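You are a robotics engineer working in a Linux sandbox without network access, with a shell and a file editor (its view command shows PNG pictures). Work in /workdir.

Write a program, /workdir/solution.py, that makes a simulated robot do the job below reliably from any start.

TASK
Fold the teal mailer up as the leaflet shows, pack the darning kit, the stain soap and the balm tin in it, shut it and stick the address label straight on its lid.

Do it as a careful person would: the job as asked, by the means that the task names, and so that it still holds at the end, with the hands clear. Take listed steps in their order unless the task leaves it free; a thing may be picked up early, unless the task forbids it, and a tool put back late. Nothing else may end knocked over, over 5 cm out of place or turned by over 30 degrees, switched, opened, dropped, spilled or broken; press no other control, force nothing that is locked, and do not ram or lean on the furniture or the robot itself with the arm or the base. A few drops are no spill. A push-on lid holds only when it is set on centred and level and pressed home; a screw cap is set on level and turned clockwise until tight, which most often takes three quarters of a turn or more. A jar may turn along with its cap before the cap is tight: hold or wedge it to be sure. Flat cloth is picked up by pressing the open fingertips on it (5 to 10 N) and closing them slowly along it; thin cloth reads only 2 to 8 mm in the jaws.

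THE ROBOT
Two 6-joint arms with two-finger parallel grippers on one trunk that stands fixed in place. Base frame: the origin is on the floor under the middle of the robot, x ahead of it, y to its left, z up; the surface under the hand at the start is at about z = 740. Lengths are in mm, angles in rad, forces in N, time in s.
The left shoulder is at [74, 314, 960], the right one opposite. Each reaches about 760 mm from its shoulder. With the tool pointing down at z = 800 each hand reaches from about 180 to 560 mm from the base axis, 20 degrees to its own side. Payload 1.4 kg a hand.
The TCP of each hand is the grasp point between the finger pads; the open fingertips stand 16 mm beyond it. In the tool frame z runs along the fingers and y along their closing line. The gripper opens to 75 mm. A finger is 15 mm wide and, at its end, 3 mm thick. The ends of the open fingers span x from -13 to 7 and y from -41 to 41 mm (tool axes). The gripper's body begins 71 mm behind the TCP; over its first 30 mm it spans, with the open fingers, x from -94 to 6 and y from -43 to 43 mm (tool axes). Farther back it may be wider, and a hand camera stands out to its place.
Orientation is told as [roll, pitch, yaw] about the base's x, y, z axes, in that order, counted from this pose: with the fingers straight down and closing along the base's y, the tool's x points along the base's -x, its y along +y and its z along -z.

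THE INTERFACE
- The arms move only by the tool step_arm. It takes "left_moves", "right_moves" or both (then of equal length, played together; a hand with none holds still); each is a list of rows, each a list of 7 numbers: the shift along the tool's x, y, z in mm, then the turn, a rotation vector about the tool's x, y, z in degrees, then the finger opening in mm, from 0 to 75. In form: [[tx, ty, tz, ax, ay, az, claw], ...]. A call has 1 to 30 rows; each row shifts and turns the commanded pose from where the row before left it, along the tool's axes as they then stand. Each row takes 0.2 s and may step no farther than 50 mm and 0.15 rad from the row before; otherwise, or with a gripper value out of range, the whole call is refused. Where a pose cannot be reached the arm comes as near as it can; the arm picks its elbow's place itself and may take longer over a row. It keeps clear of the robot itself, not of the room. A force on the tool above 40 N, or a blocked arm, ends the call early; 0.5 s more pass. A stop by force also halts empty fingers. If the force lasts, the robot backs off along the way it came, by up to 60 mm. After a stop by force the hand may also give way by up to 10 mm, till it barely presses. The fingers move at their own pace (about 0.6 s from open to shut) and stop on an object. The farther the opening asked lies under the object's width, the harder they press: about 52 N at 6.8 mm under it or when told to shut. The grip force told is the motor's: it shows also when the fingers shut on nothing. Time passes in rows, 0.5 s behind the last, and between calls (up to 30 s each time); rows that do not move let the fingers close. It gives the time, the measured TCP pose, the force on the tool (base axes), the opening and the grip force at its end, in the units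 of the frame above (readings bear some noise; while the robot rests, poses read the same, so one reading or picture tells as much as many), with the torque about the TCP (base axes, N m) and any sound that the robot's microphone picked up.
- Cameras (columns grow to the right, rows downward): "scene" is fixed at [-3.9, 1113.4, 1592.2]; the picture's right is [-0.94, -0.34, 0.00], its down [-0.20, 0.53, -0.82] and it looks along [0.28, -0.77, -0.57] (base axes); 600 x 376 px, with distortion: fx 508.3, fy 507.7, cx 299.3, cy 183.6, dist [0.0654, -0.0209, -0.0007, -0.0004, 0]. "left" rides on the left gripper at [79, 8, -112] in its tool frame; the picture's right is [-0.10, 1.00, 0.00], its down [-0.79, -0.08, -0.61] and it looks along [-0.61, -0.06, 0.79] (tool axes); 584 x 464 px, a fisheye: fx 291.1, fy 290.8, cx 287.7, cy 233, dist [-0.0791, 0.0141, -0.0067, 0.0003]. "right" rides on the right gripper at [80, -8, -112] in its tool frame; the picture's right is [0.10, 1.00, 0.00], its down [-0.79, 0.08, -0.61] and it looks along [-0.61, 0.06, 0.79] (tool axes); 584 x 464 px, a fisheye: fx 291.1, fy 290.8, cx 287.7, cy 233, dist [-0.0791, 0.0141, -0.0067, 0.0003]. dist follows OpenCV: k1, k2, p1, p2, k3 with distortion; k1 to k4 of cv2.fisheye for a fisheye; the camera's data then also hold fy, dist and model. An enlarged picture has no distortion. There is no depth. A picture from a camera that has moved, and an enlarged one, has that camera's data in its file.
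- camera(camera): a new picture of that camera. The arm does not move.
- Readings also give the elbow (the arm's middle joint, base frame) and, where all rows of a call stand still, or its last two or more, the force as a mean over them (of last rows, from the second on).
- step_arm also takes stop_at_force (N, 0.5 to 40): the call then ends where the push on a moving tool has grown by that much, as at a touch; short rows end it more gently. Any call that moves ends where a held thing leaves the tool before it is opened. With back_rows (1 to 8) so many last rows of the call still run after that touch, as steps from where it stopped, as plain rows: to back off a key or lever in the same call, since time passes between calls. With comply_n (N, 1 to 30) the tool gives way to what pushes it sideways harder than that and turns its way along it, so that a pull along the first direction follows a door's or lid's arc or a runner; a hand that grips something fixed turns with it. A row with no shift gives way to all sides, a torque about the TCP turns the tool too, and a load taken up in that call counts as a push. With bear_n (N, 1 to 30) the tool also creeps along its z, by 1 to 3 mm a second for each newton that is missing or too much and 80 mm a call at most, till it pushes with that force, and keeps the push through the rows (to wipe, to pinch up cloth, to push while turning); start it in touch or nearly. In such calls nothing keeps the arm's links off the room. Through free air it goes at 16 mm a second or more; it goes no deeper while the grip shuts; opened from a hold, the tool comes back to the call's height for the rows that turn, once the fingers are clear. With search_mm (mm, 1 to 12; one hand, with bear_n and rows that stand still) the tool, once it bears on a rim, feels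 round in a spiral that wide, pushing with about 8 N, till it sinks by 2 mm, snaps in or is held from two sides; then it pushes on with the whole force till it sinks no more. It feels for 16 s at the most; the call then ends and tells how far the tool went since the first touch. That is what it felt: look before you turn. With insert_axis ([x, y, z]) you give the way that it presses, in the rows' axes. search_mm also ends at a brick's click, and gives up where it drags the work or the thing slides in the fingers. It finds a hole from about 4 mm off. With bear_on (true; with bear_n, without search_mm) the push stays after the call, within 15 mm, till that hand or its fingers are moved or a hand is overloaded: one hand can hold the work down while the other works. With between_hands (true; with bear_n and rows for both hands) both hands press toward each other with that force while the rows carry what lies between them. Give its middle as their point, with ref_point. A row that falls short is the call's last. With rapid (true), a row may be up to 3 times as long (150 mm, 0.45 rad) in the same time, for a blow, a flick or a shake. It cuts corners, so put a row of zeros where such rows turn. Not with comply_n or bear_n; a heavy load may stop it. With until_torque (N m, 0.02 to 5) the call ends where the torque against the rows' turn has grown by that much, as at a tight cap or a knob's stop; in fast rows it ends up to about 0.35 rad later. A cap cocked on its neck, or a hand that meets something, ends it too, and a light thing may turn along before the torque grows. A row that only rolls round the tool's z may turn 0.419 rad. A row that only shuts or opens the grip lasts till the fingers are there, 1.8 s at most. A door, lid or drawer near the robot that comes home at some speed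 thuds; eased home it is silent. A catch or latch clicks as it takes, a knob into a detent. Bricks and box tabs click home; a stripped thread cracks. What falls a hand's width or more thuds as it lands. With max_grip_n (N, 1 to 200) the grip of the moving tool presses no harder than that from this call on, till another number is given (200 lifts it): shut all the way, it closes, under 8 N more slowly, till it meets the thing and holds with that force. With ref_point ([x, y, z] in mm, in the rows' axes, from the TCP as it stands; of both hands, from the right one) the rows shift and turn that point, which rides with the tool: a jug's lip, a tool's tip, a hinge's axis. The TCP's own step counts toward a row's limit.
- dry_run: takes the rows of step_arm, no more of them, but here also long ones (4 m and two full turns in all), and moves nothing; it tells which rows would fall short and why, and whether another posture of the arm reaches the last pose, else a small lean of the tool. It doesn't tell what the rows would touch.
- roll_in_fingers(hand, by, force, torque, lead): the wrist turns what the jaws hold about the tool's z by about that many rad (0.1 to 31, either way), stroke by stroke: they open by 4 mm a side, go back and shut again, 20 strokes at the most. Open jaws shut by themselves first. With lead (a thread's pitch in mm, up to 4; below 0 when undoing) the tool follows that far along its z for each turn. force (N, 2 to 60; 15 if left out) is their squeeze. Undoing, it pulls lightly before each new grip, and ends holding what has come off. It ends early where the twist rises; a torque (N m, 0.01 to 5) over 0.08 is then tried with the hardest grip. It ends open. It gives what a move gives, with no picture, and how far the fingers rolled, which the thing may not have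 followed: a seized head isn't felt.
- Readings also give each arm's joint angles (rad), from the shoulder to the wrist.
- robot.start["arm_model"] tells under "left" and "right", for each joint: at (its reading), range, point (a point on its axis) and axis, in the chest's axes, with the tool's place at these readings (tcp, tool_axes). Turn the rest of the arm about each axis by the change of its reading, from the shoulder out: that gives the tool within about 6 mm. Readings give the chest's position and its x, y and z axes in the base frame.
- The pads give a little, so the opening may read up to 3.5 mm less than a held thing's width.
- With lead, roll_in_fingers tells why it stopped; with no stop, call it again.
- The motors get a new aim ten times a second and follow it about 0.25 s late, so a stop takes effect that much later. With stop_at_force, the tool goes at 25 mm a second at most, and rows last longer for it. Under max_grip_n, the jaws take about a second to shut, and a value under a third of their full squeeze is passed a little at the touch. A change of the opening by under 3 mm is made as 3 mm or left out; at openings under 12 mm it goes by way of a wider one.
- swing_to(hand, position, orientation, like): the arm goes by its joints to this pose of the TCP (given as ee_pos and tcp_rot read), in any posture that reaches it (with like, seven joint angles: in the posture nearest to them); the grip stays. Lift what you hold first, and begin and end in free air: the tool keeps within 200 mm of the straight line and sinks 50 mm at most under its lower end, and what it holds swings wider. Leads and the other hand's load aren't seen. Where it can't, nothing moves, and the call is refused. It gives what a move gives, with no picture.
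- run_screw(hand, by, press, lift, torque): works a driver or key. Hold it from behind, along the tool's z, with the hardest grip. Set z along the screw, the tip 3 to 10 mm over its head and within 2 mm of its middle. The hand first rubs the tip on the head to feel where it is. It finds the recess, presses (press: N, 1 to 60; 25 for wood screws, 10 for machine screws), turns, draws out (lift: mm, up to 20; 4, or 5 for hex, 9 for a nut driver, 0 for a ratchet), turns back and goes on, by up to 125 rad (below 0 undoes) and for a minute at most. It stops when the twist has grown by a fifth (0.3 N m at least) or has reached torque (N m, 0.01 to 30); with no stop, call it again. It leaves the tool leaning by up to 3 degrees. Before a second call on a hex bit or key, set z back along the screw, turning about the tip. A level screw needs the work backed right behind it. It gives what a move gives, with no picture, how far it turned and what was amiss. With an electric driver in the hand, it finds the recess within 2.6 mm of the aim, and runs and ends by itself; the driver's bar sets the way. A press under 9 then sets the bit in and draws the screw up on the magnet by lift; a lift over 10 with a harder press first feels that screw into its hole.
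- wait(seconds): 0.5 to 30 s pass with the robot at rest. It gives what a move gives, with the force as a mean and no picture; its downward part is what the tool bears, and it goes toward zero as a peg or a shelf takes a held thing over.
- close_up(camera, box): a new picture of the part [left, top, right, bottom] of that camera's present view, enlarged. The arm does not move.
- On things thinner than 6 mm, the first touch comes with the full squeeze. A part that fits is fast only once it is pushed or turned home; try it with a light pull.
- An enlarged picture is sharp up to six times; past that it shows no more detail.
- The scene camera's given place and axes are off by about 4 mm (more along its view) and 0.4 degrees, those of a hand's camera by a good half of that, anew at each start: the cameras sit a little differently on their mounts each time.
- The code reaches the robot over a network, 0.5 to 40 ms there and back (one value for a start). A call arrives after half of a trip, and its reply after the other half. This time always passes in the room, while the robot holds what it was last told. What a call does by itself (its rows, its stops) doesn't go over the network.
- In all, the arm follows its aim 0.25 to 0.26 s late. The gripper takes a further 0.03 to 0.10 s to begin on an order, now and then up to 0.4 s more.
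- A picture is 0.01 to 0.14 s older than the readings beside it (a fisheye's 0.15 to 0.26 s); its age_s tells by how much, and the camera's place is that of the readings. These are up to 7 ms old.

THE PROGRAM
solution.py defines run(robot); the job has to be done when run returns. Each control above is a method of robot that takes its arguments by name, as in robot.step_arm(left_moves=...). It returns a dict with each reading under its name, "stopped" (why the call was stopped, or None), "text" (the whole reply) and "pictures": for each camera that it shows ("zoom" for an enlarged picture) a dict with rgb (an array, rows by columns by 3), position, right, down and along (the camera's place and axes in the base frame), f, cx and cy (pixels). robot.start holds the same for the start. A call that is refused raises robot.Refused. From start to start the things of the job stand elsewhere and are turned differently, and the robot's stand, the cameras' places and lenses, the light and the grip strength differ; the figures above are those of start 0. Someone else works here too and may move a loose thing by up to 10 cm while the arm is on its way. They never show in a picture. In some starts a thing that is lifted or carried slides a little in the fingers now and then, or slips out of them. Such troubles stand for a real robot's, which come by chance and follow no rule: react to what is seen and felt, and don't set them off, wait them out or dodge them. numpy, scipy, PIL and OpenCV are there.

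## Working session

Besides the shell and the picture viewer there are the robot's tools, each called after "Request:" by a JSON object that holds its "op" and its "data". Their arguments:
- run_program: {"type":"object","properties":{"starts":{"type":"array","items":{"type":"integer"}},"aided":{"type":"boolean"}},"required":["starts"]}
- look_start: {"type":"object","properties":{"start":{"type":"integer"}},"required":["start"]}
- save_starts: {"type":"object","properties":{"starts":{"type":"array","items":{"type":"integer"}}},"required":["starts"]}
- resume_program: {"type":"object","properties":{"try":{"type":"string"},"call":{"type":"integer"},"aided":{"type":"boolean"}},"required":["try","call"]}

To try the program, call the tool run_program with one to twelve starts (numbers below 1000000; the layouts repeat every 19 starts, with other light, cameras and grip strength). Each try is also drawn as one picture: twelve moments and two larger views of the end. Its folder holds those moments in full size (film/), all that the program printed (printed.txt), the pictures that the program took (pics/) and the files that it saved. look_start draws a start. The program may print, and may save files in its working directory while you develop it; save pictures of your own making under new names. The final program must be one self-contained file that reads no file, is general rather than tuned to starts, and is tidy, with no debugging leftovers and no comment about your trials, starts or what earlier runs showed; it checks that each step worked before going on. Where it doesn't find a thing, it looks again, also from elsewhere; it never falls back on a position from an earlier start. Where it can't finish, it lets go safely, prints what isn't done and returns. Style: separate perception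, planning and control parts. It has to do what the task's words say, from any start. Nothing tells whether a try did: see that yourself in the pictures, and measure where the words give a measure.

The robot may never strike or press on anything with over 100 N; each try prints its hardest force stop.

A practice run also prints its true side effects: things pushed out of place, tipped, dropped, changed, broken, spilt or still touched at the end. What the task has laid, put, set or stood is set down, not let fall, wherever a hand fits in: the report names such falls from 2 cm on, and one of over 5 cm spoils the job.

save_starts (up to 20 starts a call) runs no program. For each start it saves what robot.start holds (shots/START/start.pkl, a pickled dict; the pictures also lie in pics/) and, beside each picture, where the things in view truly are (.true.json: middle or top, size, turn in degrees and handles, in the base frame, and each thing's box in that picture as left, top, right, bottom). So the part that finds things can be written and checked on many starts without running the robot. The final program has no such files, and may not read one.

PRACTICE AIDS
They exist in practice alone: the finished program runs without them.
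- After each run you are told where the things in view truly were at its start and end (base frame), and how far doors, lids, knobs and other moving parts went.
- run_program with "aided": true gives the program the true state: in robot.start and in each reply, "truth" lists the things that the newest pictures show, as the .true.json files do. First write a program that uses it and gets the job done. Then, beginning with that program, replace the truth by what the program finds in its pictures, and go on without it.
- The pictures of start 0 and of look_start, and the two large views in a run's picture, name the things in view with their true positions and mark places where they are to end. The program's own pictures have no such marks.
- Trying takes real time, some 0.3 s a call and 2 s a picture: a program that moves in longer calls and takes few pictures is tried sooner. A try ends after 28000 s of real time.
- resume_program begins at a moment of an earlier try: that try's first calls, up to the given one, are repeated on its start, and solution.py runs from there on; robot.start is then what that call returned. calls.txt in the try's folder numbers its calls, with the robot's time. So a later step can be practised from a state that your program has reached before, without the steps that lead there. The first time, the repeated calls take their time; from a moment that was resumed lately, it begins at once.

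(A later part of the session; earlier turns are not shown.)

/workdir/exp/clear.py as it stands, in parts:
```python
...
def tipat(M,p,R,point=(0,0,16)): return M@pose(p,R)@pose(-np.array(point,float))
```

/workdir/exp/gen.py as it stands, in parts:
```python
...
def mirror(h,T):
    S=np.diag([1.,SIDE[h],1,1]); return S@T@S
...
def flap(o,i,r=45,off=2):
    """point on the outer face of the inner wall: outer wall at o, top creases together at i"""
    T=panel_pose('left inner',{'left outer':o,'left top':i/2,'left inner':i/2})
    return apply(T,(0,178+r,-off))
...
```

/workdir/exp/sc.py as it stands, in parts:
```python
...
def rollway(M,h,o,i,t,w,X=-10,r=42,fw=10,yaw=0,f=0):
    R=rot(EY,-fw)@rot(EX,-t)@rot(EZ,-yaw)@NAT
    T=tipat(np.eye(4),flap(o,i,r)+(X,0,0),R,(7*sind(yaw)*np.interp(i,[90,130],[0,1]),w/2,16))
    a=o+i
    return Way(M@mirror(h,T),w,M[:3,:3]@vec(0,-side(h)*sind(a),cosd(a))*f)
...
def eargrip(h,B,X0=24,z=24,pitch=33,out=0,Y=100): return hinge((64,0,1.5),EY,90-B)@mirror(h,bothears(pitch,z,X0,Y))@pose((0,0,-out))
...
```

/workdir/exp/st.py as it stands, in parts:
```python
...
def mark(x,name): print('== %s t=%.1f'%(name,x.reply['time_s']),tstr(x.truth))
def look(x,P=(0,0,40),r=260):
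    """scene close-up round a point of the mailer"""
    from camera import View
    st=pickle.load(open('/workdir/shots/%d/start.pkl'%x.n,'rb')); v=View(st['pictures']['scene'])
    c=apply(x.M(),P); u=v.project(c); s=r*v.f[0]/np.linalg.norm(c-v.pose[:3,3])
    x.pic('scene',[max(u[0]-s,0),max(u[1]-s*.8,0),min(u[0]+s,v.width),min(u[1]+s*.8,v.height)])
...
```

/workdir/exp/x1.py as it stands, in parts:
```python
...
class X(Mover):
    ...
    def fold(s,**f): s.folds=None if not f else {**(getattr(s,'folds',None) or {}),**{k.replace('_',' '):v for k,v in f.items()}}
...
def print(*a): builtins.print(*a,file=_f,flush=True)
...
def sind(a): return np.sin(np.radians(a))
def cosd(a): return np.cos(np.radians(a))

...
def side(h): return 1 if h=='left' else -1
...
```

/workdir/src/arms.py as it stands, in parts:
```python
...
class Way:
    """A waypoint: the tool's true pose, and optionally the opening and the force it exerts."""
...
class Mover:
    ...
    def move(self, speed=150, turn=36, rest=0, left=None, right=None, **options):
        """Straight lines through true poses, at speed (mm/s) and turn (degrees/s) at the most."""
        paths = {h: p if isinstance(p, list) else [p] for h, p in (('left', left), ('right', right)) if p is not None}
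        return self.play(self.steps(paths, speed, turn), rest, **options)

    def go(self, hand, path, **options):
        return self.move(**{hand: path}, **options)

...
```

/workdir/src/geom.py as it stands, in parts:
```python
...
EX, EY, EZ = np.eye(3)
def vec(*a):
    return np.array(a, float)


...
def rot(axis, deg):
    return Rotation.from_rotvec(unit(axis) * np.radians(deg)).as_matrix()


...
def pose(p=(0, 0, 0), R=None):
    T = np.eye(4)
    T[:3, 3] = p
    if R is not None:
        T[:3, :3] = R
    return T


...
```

```bash
cd /workdir
cat >> exp/sc.py <<'E'
def r_raise(x,h,fw=24):
    M=x.M()
    def r(*a,**k): return rollway(M,h,*a,**k)
    x.go(h,[r(22,0,55,75,-12,27,fw=10,f=2),r(36,0,55,75,-14,25,fw=12,f=3),r(55,0,44,75,-22,30,fw=fw,f=2),r(72,0,32,75,-25,35,fw=fw,f=2),r(92,0,24,75,-25,35,fw=fw,f=2)],speed=70,rest=2); x.say('raised',h,M)
    x.go(h,[r(70,0,35,75,-25,40,fw=fw),r(45,0,48,75,-25,45,fw=fw),r(36,0,50,75,-25,110,fw=10)],speed=110,rest=1); mark(x,'raised')
def tipway(M,h,o,i,t,w,X=-25,r=42,fw=10,yaw=-80,f=0,off=5):
    R=rot(EY,-fw)@rot(EX,-t)@rot(EZ,-yaw)@NAT; a=o+i
    return Way(M@mirror(h,tipat(np.eye(4),flap(o,i,r,off)+(X,0,0),R,(0,-w/2,16))),w,M[:3,:3]@vec(0,-side(h)*sind(a),cosd(a))*f)
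def sounds(x): return [l for l in x.reply['text'].split('\n') if 'sound' in l or 'click' in l]
def r_roll(x,h):
    look(x,(0,side(h)*80,60),200); M=x.M()
    def r(*a,**k): return tipway(M,h,*a,**k)
    for P in ([r(34,0,42,0,-10,95),r(36,0,42,0,-10,40)],[r(55,0,36,0,-10,38,f=2),r(75,0,25,0,-15,38,f=2),r(92,0,15,0,-20,40,f=2)],[r(90,30,12,0,-25,44,f=4),r(90,58,10,0,-30,46,5,f=4,off=3)],[r(90,62,10,75,-32,47,5,-85,f=4,off=3)],[r(90,80,8,75,-32,47,30,-88,f=4,off=2)],[r(90,88,8,36,-32,46,32,-90,f=4,off=2)],[r(90,125,5,36,-32,44,30,-90,f=4,off=2)]):
        x.go(h,P,speed=70,rest=2); x.say('roll',h,M)
    look(x,(0,side(h)*80,60),160); mark(x,'trapped')
def r_pinch(x,h):
    M=x.M()
    def r(*a,**k): return tipway(M,h,*a,off=2,**k)
    for P in ([r(90,128,0,68,-30,44,25,-85,f=4),r(90,132,-8,68,-26,44,22,-40,f=4),r(90,138,-8,60,-22,44,22,0,f=4)],[r(90,155,-3,36,-20,44,22,0,f=2)],[r(90,180,0,12,-20,44,22,0)],[Way(opening=0)]):
        x.go(h,P,speed=70,rest=2); x.say('pinch',h,M); print('   ',sounds(x))
    x.go(h,Way(push=(0,0,-15)),rest=2); x.say('down',h,M); print('   ',sounds(x))
    look(x,(0,side(h)*80,60),160); mark(x,'pinched')
E
cat > solution.py <<'E'
import sys; sys.path.insert(0,'/workdir/exp')
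from sc import *
def run(robot):
    x=X(robot)
    if FAKE:
        x.goal=pose((422,54,740),rot(EZ,3)); x.move(left=rollway(x.goal,'left',15,0,52,75),right=Way(x.goal@eargrip('right',91),0))
    x.pic('scene',[200,150,400,330]); x.fold(back=90,front=76,left_front_ear=88,left_back_ear=88)
    r_raise(x,'left'); r_roll(x,'left'); r_pinch(x,'left')
    x.go('left',[Way(push=(0,0,0)),Way(opening=40)],rest=3); look(x,(0,80,60),160); mark(x,'open')
E
python3 fake.py
```

```text
FAIL Trouble('the left hand cannot reach [347. 106. 821.] [ 0.5  0.2  2.5 -0.   1.7  2.1]') [('solution.py', 8), ('sc.py', 100)]
```

```bash
cd /workdir && cat solution.py && cat fake.py
```

```text
import sys; sys.path.insert(0,'/workdir/exp')
from sc import *
def run(robot):
    x=X(robot)
    if FAKE:
        x.goal=pose((422,54,740),rot(EZ,3)); x.move(left=rollway(x.goal,'left',15,0,52,75),right=Way(x.goal@eargrip('right',91),0))
    x.pic('scene',[200,150,400,330]); x.fold(back=90,front=76,left_front_ear=88,left_back_ear=88)
    r_raise(x,'left'); r_roll(x,'left'); r_pinch(x,'left')
    x.go('left',[Way(push=(0,0,0)),Way(opening=40)],rest=3); look(x,(0,80,60),160); mark(x,'open')
"""offline kinematic check of solution.py (no physics)"""
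import sys,pickle,json,runpy,os,numpy as np
sys.path.insert(0,'/workdir/src')
from geom import *
class Fake:
    def __init__(s,n):
        s.start=pickle.load(open(f'/workdir/shots/{n}/start.pkl','rb')); st=s.start
        st['truth']=json.load(open(f'/workdir/shots/{n}/pics/000_scene.true.json'))['things']
        s.ch={h:Chain(st['arm_model'][h],np.array(st['chest position'])) for h in('left','right')}
        s.r=dict(st); s.T={h:pose(st[h+'_ee_pos'],from_rpy(st[h+'_tcp_rot'])) for h in s.ch}; s.q={h:np.array(st[h+'_joint angles'])[Chain.USED] for h in s.ch}; s.n=0; s.t=0
    def step_arm(s,left_moves=None,right_moves=None,**k):
        s.n+=1; s.t+=.5+.2*len(left_moves or right_moves)
        for h,rows in(('left',left_moves),('right',right_moves)):
            for r in rows or []:
                assert np.linalg.norm(r[:3])<=50 and np.linalg.norm(r[3:6])<=8.59,r
                s.T[h]=s.T[h]@pose(r[:3],exp_rot(np.radians(r[3:6]))); s.q[h]=s.ch[h].ik(s.T[h],s.q[h])[0]; s.r[h+'_gripper_width']=r[6]
            s.r[h+'_ee_pos']=s.T[h][:3,3]; s.r[h+'_tcp_rot']=to_rpy(s.T[h][:3,:3]); s.r[h+'_joint angles']=np.insert(s.q[h],2,0)
        s.r['time_s']=s.t
        return dict(s.r)
    def wait(s,**k): return dict(s.r)
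    def camera(s,camera,**k): s.n+=1; return {'pictures':{camera:s.start['pictures'][camera]}}
    close_up=camera
os.makedirs('/tmp/fake',exist_ok=True); os.chdir('/tmp/fake')
f=Fake(int(sys.argv[1]) if len(sys.argv)>1 else 9)
try: runpy.run_path('/workdir/solution.py')['run'](f); print('ok',f.n,'calls',round(f.t),'s')
except Exception as e:
    import traceback; tb=[t for t in traceback.extract_tb(e.__traceback__) if 'arms.py' not in t.filename][1:]
    print('FAIL',repr(e),[(os.path.basename(t.filename),t.lineno) for t in tb])
```

```bash
cd /workdir && cat exp/sc.py && cat exp/gen.py && cat exp/x1.py
```

```text
from st import *
from clear import tipat
def hold(G,B,force=0):
    """left hand on the lid, pushing along the back wall"""
    return Way(lidgrip(G,B,B).T,push=G[:3,:3]@vec(-cosd(B),0,-sind(B))*force)
def c_front(x,G=pose((400,10,740),rot(EZ,33))):
    x.goal=G; Mt=G@hinge((64,0,0),EY,32)
    x.go('left',[lidgrip(G,98,100),lidgrip(G,78,78)]+[lidgrip(G@hinge((64,0,0),EY,t),72,72) for t in (12,22,32)],rest=2,speed=80,turn=20); x.say('tipped','left',G)
    x.go('right',[fgrip(Mt,0,32,18,75,70),fgrip(Mt,0,32,18)],rest=1)
    x.go('right',fgrip(Mt,0,32,18,0),rest=2); x.say('pinch','right',G)
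    S=((20,40),(8,65),(0,85))
    x.move(right=[fgrip(G@hinge((64,0,0),EY,t),F) for t,F in S]+[Way(push=(0,0,-5))],left=[hold(G@hinge((64,0,0),EY,t),72) for t,F in S]+[hold(G,72,16)],rest=2,turn=25)
    x.say('down','right',G); x.say('down','left',G); look(x,(0,0,60)); mark(x,'front 85')
def c_over(x,G=pose((400,10,740),rot(EZ,33)),hold_s=15):
    x.goal=G; M=x.M(); x.fold(back=72,front=88)
    def w(F,f,r=50,w=24): return Way(M@frontpush(F,30,-55,5,r,w),w,M[:3,:3]@(vec(sind(F),0,cosd(F))*f+vec(0,0,-3)*(f>0)))
    for P in ([w(88,5,38,12),w(95,7,46,14)],[w(110,8)],[w(125,8)],[w(142,9)]):
        x.go('right',P,speed=70,rest=2); x.say('front','right',M)
    look(x,(0,0,60)); x.take(x.robot.wait(seconds=hold_s)); x.say('held','left',M)
    x.go('right',[w(125,4),w(100,2),w(80,0),w(72,0,110)],speed=100,rest=2); x.fold(); mark(x,'front done')
def held(x):
    """pose of the left hand on the back wall's plane"""
    if FAKE: return inv(hinge((64,0,1.5),EY,-72))@lidgrip(np.eye(4),72,72).T
    return inv(x.M()@hinge((64,0,1.5),EY,-ang(x,'B')))@x['left'].pose
def hold2(G,g,B,force=0): return Way(G@hinge((64,0,1.5),EY,-B)@g,push=G[:3,:3]@vec(-cosd(B),0,-sind(B))*force)
def c_place(x,G=pose((405,68,740),rot(EZ,-3))):
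    M=x.M(); x.go('right',Way(pose((330,-170,900),lean(10,10,200)),0)); x.go('left',Way(push=(0,0,0)),rest=2); look(x,(0,0,60)); M=x.M(); x.g=g=held(x)
    print('grip',g[:3,3]+16*g[:3,2],g[:3,2],g[:3,1])
    x.goal=G; x.go('left',[hold2(M,g,80),hold2(G,g,86),hold2(G,g,88,18)],speed=70,turn=20,rest=2); x.say('placed','left',G); look(x,(0,0,60)); mark(x,'placed')
def sweep2(x,h,name,M,end=165,hold=10):
    if name=='front':
        def e(a,**k): return M@mirror(h,ear(-1,a,lean(10,-30,160),**k))
        A0=[e(-45,rho=80,z=110),e(-45,rho=70,z=35),e(-45,rho=54)]
    else:
        def e(a,z=28,**k): return M@mirror(h,backear(a,40,25,0,15,z=z,**k))
        A0=[e(40,rho=110,z=100),e(5,rho=100,z=50),e(-16,rho=85),e(-22,rho=50)]
    x.go(h,[Way(A0[0],0)]+A0[1:],rest=1); x.say('at',h,M); x.fold()
    x.go(h,[e(a) for a in (-10,20,50,75,100,125,145,end)],speed=70,rest=2); x.say(name+' ear',h,M)
    x.take(x.robot.wait(seconds=hold))
    x.go(h,[e(135),e(110),e(85),e(70,off=15),e(70,rho=60,off=60,z=80)],speed=100,rest=2); look(x,(0,0,40),200); mark(x,name+' ear')
def c_ears(x,h='right'):
    for n in ('front','back'):
        x.fold(back=88,front=72); sweep2(x,h,n,x.M())
def rollway(M,h,o,i,t,w,X=-10,r=42,fw=10,yaw=0,f=0):
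    R=rot(EY,-fw)@rot(EX,-t)@rot(EZ,-yaw)@NAT
    T=tipat(np.eye(4),flap(o,i,r)+(X,0,0),R,(7*sind(yaw)*np.interp(i,[90,130],[0,1]),w/2,16))
    a=o+i
    return Way(M@mirror(h,T),w,M[:3,:3]@vec(0,-side(h)*sind(a),cosd(a))*f)
def c_present(x,h='right',tilt=9,pivot=200,z=25):
    M=x.M(); o=other(h); A=x[o].aim; s=side(h); push=x[o].push
    def u(Y,z): return Way(M@mirror(h,tip(np.eye(4),(-10,Y,z),rot(EZ,15)@rot(EX,-52)@rot(EY,-10)@NAT,(0,37.5,16))),75)
    x.go(h,[u(270,100),u(258,z)])
    x.go(o,[Way(push=(0,0,0)),M@hinge((0,-s*pivot,0),EX,s*tilt)@inv(M)@A],rest=2,turn=15); x.say('rolled',o,M); look(x,(0,s*120,40),200); print('height',cz(x,h[0]+'i'))
    x.go(h,u(198,z),rest=1,speed=80); x.say('under',h,M)
    x.go(o,[A,Way(push=push)],rest=1,turn=15); x.say('back',o,M); mark(x,'presented')
def c_roll(x,h='right'):
    M=x.M()
    def r(*a,**k): return rollway(M,h,*a,**k)
    x.fold(back=90,front=76,**{h+' front ear':88,h+' back ear':88,other(h)+' front ear':88,other(h)+' back ear':90})
    for P in ([r(25,0,52,75,-12,25,fw=14,f=2)],[r(38,0,46,75,-16,25,fw=20,f=2)],[r(52,0,40,75,-22,30,fw=24,f=2)],[r(70,0,28,75,-25,35,fw=24,f=2)],[r(90,0,20,75,-25,fw=24,f=2)],[r(90,30,22,75,-25,fw=24,f=4),r(90,55,22,75,-28,45,24,10,f=5)],[r(90,68,15,75,-30,47,16,50,f=5),r(90,70,10,75,-32,47,8,88,f=5)],[r(90,85,8,75,-32,47,28,92,f=5)]):
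        x.go(h,P,speed=70,rest=2); x.say('roll',h,M)
    look(x,(0,side(h)*80,60),160); mark(x,'straddled')
def c_lock(x,h='right'):
    M=x.M()
    def r(*a,**k): return rollway(M,h,*a,**k)
    for P in ([r(90,92,8,35,-32,46,32,95,f=5)],[r(90,120,8,35,-32,44,32,100,f=6)],[r(90,150,0,35,-32,42,30,100,f=6)],[r(90,175,-6,35,-32,40,29,100,f=7)],[r(90,182,-6,35,-32,40,29,100,f=14)]):
        x.go(h,P,speed=70,rest=2); x.say('lock',h,M); print('   ',[l for l in x.reply['text'].split('\n') if 'sound' in l or 'click' in l])
    look(x,(0,side(h)*80,60),160); mark(x,'locked')
def a_hold(x,G=pose((400,10,740),rot(EZ,-6))):
    M=x.M(); F=80 if FAKE else ang(x,'F')
    x.go('right',[Way(M@wallgrip(F,r=90,Y=-75),40),M@wallgrip(F,r=30,Y=-66)],rest=1); x.go('right',Way(opening=0),rest=2); x.say('pinch','right',M)
    A=x['left'].aim; x.go('left',[Way(push=(0,0,0)),Way(opening=50),A@pose((0,0,-100))])
    x.goal=G; x.go('left',Way(tip(G,(0,280,170),lean(10,-30,150)),0))
    x.go('right',[Way(G@wallgrip(90,r=30,Y=-66),push=(0,0,-2)),Way(push=(0,0,-14))],speed=60,turn=20,rest=2); x.say('hold','right',G); look(x,(0,0,40),200); mark(x,'held')
def wg(h,*a,**k): return mirror(other(h),wallgrip(*a,**k))
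def a_release(x,h):
    A=x[h].aim; x.go(h,[Way(push=(0,0,0)),Way(opening=40),A@pose((0,0,-80)),shifted(A@pose((0,0,-80)),(20,side(h)*110,20))])
def a_wall(x,h,G):
    look(x,(0,0,40),200); M=x.M(); F=78
    x.go(h,[Way(M@wg(h,F,r=110,Y=-100),40),M@wg(h,F,r=80,Y=-85),M@wg(h,F,r=30,Y=-66)],rest=1); x.go(h,Way(opening=0),rest=2); x.say('pinch',h,M)
    x.goal=G; x.go(h,[Way(G@wg(h,90,r=30,Y=-66),push=(0,0,-2)),Way(push=(0,0,-14))],speed=60,turn=20,rest=2); x.say('hold',h,G); look(x,(0,0,40),200); mark(x,'held')
def eargrip(h,B,X0=24,z=24,pitch=33,out=0,Y=100): return hinge((64,0,1.5),EY,90-B)@mirror(h,bothears(pitch,z,X0,Y))@pose((0,0,-out))
def a_ear(x,h):
    M=x.M(); B=72 if FAKE else ang(x,'B'); B=72 if np.isnan(B) else B; x.fold(back=B,front=88)
    x.go(h,[Way(M@eargrip(h,B,out=80,Y=125),50),M@eargrip(h,B,out=45,Y=108),M@eargrip(h,B,Y=105)],rest=1); x.fold(); x.go(h,Way(M@eargrip(h,B),0),rest=2); x.say('ear pinch',h,M)
    x.go(h,[M@eargrip(h,91),Way(push=(0,0,-14))],speed=50,turn=20,rest=2); x.say('upright',h,M); look(x,(0,0,40),200); mark(x,'ear held')
def r_raise(x,h,fw=24):
    M=x.M()
    def r(*a,**k): return rollway(M,h,*a,**k)
    x.go(h,[r(22,0,55,75,-12,27,fw=10,f=2),r(36,0,55,75,-14,25,fw=12,f=3),r(55,0,44,75,-22,30,fw=fw,f=2),r(72,0,32,75,-25,35,fw=fw,f=2),r(92,0,24,75,-25,35,fw=fw,f=2)],speed=70,rest=2); x.say('raised',h,M)
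    x.go(h,[r(70,0,35,75,-25,40,fw=fw),r(45,0,48,75,-25,45,fw=fw),r(36,0,50,75,-25,110,fw=10)],speed=110,rest=1); mark(x,'raised')
def tipway(M,h,o,i,t,w,X=-25,r=42,fw=10,yaw=-80,f=0,off=5):
    R=rot(EY,-fw)@rot(EX,-t)@rot(EZ,-yaw)@NAT; a=o+i
    return Way(M@mirror(h,tipat(np.eye(4),flap(o,i,r,off)+(X,0,0),R,(0,-w/2,16))),w,M[:3,:3]@vec(0,-side(h)*sind(a),cosd(a))*f)
def sounds(x): return [l for l in x.reply['text'].split('\n') if 'sound' in l or 'click' in l]
def r_roll(x,h):
    look(x,(0,side(h)*80,60),200); M=x.M()
    def r(*a,**k): return tipway(M,h,*a,**k)
    for P in ([r(34,0,42,0,-10,95),r(36,0,42,0,-10,40)],[r(55,0,36,0,-10,38,f=2),r(75,0,25,0,-15,38,f=2),r(92,0,15,0,-20,40,f=2)],[r(90,30,12,0,-25,44,f=4),r(90,58,10,0,-30,46,5,f=4,off=3)],[r(90,62,10,75,-32,47,5,-85,f=4,off=3)],[r(90,80,8,75,-32,47,30,-88,f=4,off=2)],[r(90,88,8,36,-32,46,32,-90,f=4,off=2)],[r(90,125,5,36,-32,44,30,-90,f=4,off=2)]):
        x.go(h,P,speed=70,rest=2); x.say('roll',h,M)
    look(x,(0,side(h)*80,60),160); mark(x,'trapped')
def r_pinch(x,h):
    M=x.M()
    def r(*a,**k): return tipway(M,h,*a,off=2,**k)
    for P in ([r(90,128,0,68,-30,44,25,-85,f=4),r(90,132,-8,68,-26,44,22,-40,f=4),r(90,138,-8,60,-22,44,22,0,f=4)],[r(90,155,-3,36,-20,44,22,0,f=2)],[r(90,180,0,12,-20,44,22,0)],[Way(opening=0)]):
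        x.go(h,P,speed=70,rest=2); x.say('pinch',h,M); print('   ',sounds(x))
    x.go(h,Way(push=(0,0,-15)),rest=2); x.say('down',h,M); print('   ',sounds(x))
    look(x,(0,side(h)*80,60),160); mark(x,'pinched')
from clear import *
def sind(a): return np.sin(np.radians(a))
def cosd(a): return np.cos(np.radians(a))
def mirror(h,T):
    S=np.diag([1.,SIDE[h],1,1]); return S@T@S
def wallgrip(F=90,b=30,Y=-60,r=36):
    return hinge((-64,0,1.5),EY,F)@pose((-64-r,Y,1.5),tool_axes((cosd(b),sind(b),0),(0,-1,0)))@pose((0,0,-16))
def ear(s,a,R,rho=42,z=14,off=7):
    """s=-1 front, +1 back (left side)"""
    return tipat(np.eye(4),(s*(64-rho*sind(a)+off*cosd(a)),100+rho*cosd(a)+off*sind(a),z),R)
def flap(o,i,r=45,off=2):
    """point on the outer face of the inner wall: outer wall at o, top creases together at i"""
    T=panel_pose('left inner',{'left outer':o,'left top':i/2,'left inner':i/2})
    return apply(T,(0,178+r,-off))
def roll(o,i,t,w,X=0,r=40,tw=0,yaw=0):
    p=flap(o,i,r)+(X,0,0)
    return tipat(np.eye(4),p,rot(EZ,-yaw)@rot(EX,-t)@rot(EY,-tw)@tool_axes((0,0,-1),(-1,0,0)),(0,w/2,16))
NAT=tool_axes((0,0,-1),(-1,0,0))
def backear(a,l0=50,l1=30,yaw=0,pitch=0,rho=42,z=14,off=7):
    l=np.interp(a,[60,120],[l0,l1])
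    return ear(1,a,rot(EZ,yaw+.6*max(a-90,0))@rot(EX,-l)@rot(EY,-pitch)@NAT,rho,z,off)
def frontpush(F,b=30,Y=-50,pitch=5,r=50,w=24):
    p=apply(hinge((-64,0,1.5),EY,F),(-64-r,Y,0))
    R=rot(EY,-pitch)@tool_axes((0,sind(b),-cosd(b)),(0,-1,0))
    return tipat(np.eye(4),p,R,(0,-np.sign(R[0,1])*w/2,16))
def bothears(pitch=26,z=3,X=0,Y=101):
    return tipat(np.eye(4),(X,Y,z),rot(EY,-pitch)@NAT)
import sys,pickle,numpy as np
sys.path.insert(0,'/workdir/src')
from arms import *
np.set_printoptions(precision=1,suppress=True,linewidth=200)
SHORT={'front wall':'F','back wall':'B','lid':'L','left outer wall':'lo','left wall top':'lt','left inner wall':'li','right outer wall':'ro','right wall top':'rt','right inner wall':'ri','left front ear':'lfe','right front ear':'rfe','left back ear':'lbe','right back ear':'rbe','left lid wing':'lw','right lid wing':'rw'}
def tstr(tr):
    s=''
    for t in tr or []:
        if t['name']=='teal mailer': s+='%s %g t%g '%(t['centre'],t['yaw']+90,t['tilt'])
    return s+' '.join(sorted('%s=%g'%(SHORT.get(t['name'][12:],t['name'][12:]),t['now']) for t in tr or [] if 'now' in t and abs(t['now'])>0.25))
class X(Mover):
    def __init__(s,robot,n=9):
        st=dict(pickle.load(open(f'/workdir/shots/{n}/start.pkl','rb')))
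        super().__init__(robot,st); s.truth=None; s.n=n
        C=pickle.load(open('/workdir/exp/calib.pkl','rb'))
        for h in HANDS: s[h].calibration=C[n][h]; s[h].aim=s[h].pose
        s.take(robot.start); s.log=[]
        k=s.key()
        if robot.start['time_s']>0:
            want=np.array(os.path.basename(k).split('_'),float)
            near=[f for f in os.listdir('/tmp/states') if (np.abs(np.array(f.split('_'),float)-want)<=(.25,1,1)).all()]
            k=max(('/tmp/states/'+f for f in near),key=os.path.getmtime)
            for h,v in pickle.load(open(k,'rb')).items(): s[h].command,s[h].command_q,s[h].opening,s[h].push,s[h].aim=v
    def key(s):
        r=s.reply; return '/tmp/states/%.1f_%.0f_%.0f'%(r['time_s'],sum(r['left_ee_pos']),sum(r['right_ee_pos']))
    def play(s,*a,**k):
        ok=super().play(*a,**k)
        for h,r in a[0].items(): s.log.append(dict(h=h,rows=[q for q,_ in r],rest=a[1],ok=ok,q=s[h].q,F=s.reply[h+'_wrist_force'],m=s.reply[h+'_moment']))
        pickle.dump(s.log,open('moves.pkl','wb'))
        if FAKE:
            import clear,inspect
            seen={}
            for i in range(0,len(next(iter(a[0].values())))):
                for o in clear.report(s,getattr(s,'goal',None),getattr(s,'folds',None),lim=6,q={h:s[h].joints_for(r[i][1].T,r[i][0])[0] for h,r in a[0].items()}):
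                    k,d=o.rsplit(' ',1); seen[k]=min(seen.get(k,99),float(d))
            if seen: builtins.print([(f.function,f.lineno) for f in inspect.stack() if f.function[1]=='_' or f.function[:5]=='sweep'][:1],seen)
            return ok
        os.makedirs('/tmp/states',exist_ok=True)
        pickle.dump({h:(s[h].command,s[h].command_q,s[h].opening,s[h].push,s[h].aim) for h in HANDS},open(s.key(),'wb')); return ok
    def take(s,r):
        super().take(r); s.truth=r.get('truth',s.truth)
    def clear(s,tag,M,**folds):
        if FAKE:
            import clear; builtins.print(tag,clear.report(s,M,{k.replace('_',' '):v for k,v in folds.items()}))
    def fold(s,**f): s.folds=None if not f else {**(getattr(s,'folds',None) or {}),**{k.replace('_',' '):v for k,v in f.items()}}
    def M(s):
        t=[t for t in s.truth if t['name']=='teal mailer'][0]
        return pose((*t['centre'][:2],740),rot(EZ,t['yaw']+90))
    def pic(s,cam='scene',box=None):
        r=s.robot.close_up(camera=cam,box=[int(b) for b in box]) if box is not None else s.robot.camera(camera=cam)
        s.truth=r.get('truth',s.truth); return list(r['pictures'].values())[0]
    def say(s,tag,h=None,M=np.eye(4)):
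        x=''
        if h: x='tip %s err %s F %s w%.1f'%(apply(inv(M)@s[h].pose,(0,0,TIP)),M[:3,:3].T@(s[h].pose[:3,3]-s[h].aim[:3,3]),M[:3,:3].T@s[h].force,s[h].width)
        print(tag,x,'|',tstr(s.truth))
def tip(M,p,R,point=(0,0,TIP)):
    return M@pose(p,R)@pose(-np.array(point,float))
import builtins
_f=open('log.txt','w')
def print(*a): builtins.print(*a,file=_f,flush=True)
import arms; arms.print=print
import os; FAKE=os.getcwd()=='/tmp/fake'
if FAKE: X.M=lambda s: s.goal
def ang(x,n):
    r=[t['now'] for t in x.truth if 'now' in t and SHORT.get(t['name'][12:],t['name'][12:])==n]
    return r[0] if r else np.nan
def sind(a): return np.sin(np.radians(a))
def cosd(a): return np.cos(np.radians(a))

def drag(x,G):
    if FAKE: x.goal=pose((436,37,740),rot(EZ,-14))
    M=x.M()
    RR=tool_axes((0.3,.2,-1),(-1,0,0)); RL=tool_axes((0.3,-.2,-1),(-1,0,0))
    def both(M,z,X=84,Y=170,**k): x.move(right=Way(tip(M,(X,-Y,z),RR),0),left=Way(tip(M,(X,Y,z),RL),0),**k)
    both(M,90);both(M,15,rest=1);both(M,-3,rest=1,speed=40);both(M,-3,70,163,speed=40)
    both(G,-3,62,162,speed=60,turn=15,rest=2); x.say('drag','left',G)
    both(G,50,90,170); x.goal=G
def side(h): return 1 if h=='left' else -1
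def mir(h,R,p=None):
    S=np.diag([1.,side(h),1]); return S@R@S
def at(M,h,p,R,point=(0,0,TIP)):
    s=vec(1,side(h),1); return M@pose(s*p,mir(h,R))@pose(-s*point)
def scoop(x,h,E,say=lambda t:None,depth=22,t0=12,inside=32,end_yaw=0):
    """E: frame at the edge, y outward (mirrored for the right hand)"""
    R0=tool_axes((0,0,-1),(-1,0,0)); P=(-6,37.5,16)
    def w(Y,z,t,tw=0,yaw=10): return at(E,h,(6,Y,z),rot(EZ,-yaw)@rot(EX,-t)@rot(EY,-tw)@R0,P)
    x.go(h,Way(w(18,35,t0),75),rest=1); x.go(h,w(13,8,t0)); x.go(h,w(13,-5,t0),speed=50)
    x.go(h,w(-depth,-3,t0),speed=50); say('in')
    x.go(h,w(-depth,19,t0),speed=50); say('lift')
    x.go(h,w(-depth,19,t0,32),speed=50); say('twist')
    x.go(h,w(-depth,19,56,32),speed=50); say('tilt')
    x.go(h,w(-inside,12,58,10,end_yaw),speed=50); say('slide')
def cz(x,n):
    r=[t['centre'][2]-741.5 for t in x.truth if SHORT.get(t['name'][12:],t['name'][12:])==n]
    return r[0] if r else np.nan
```

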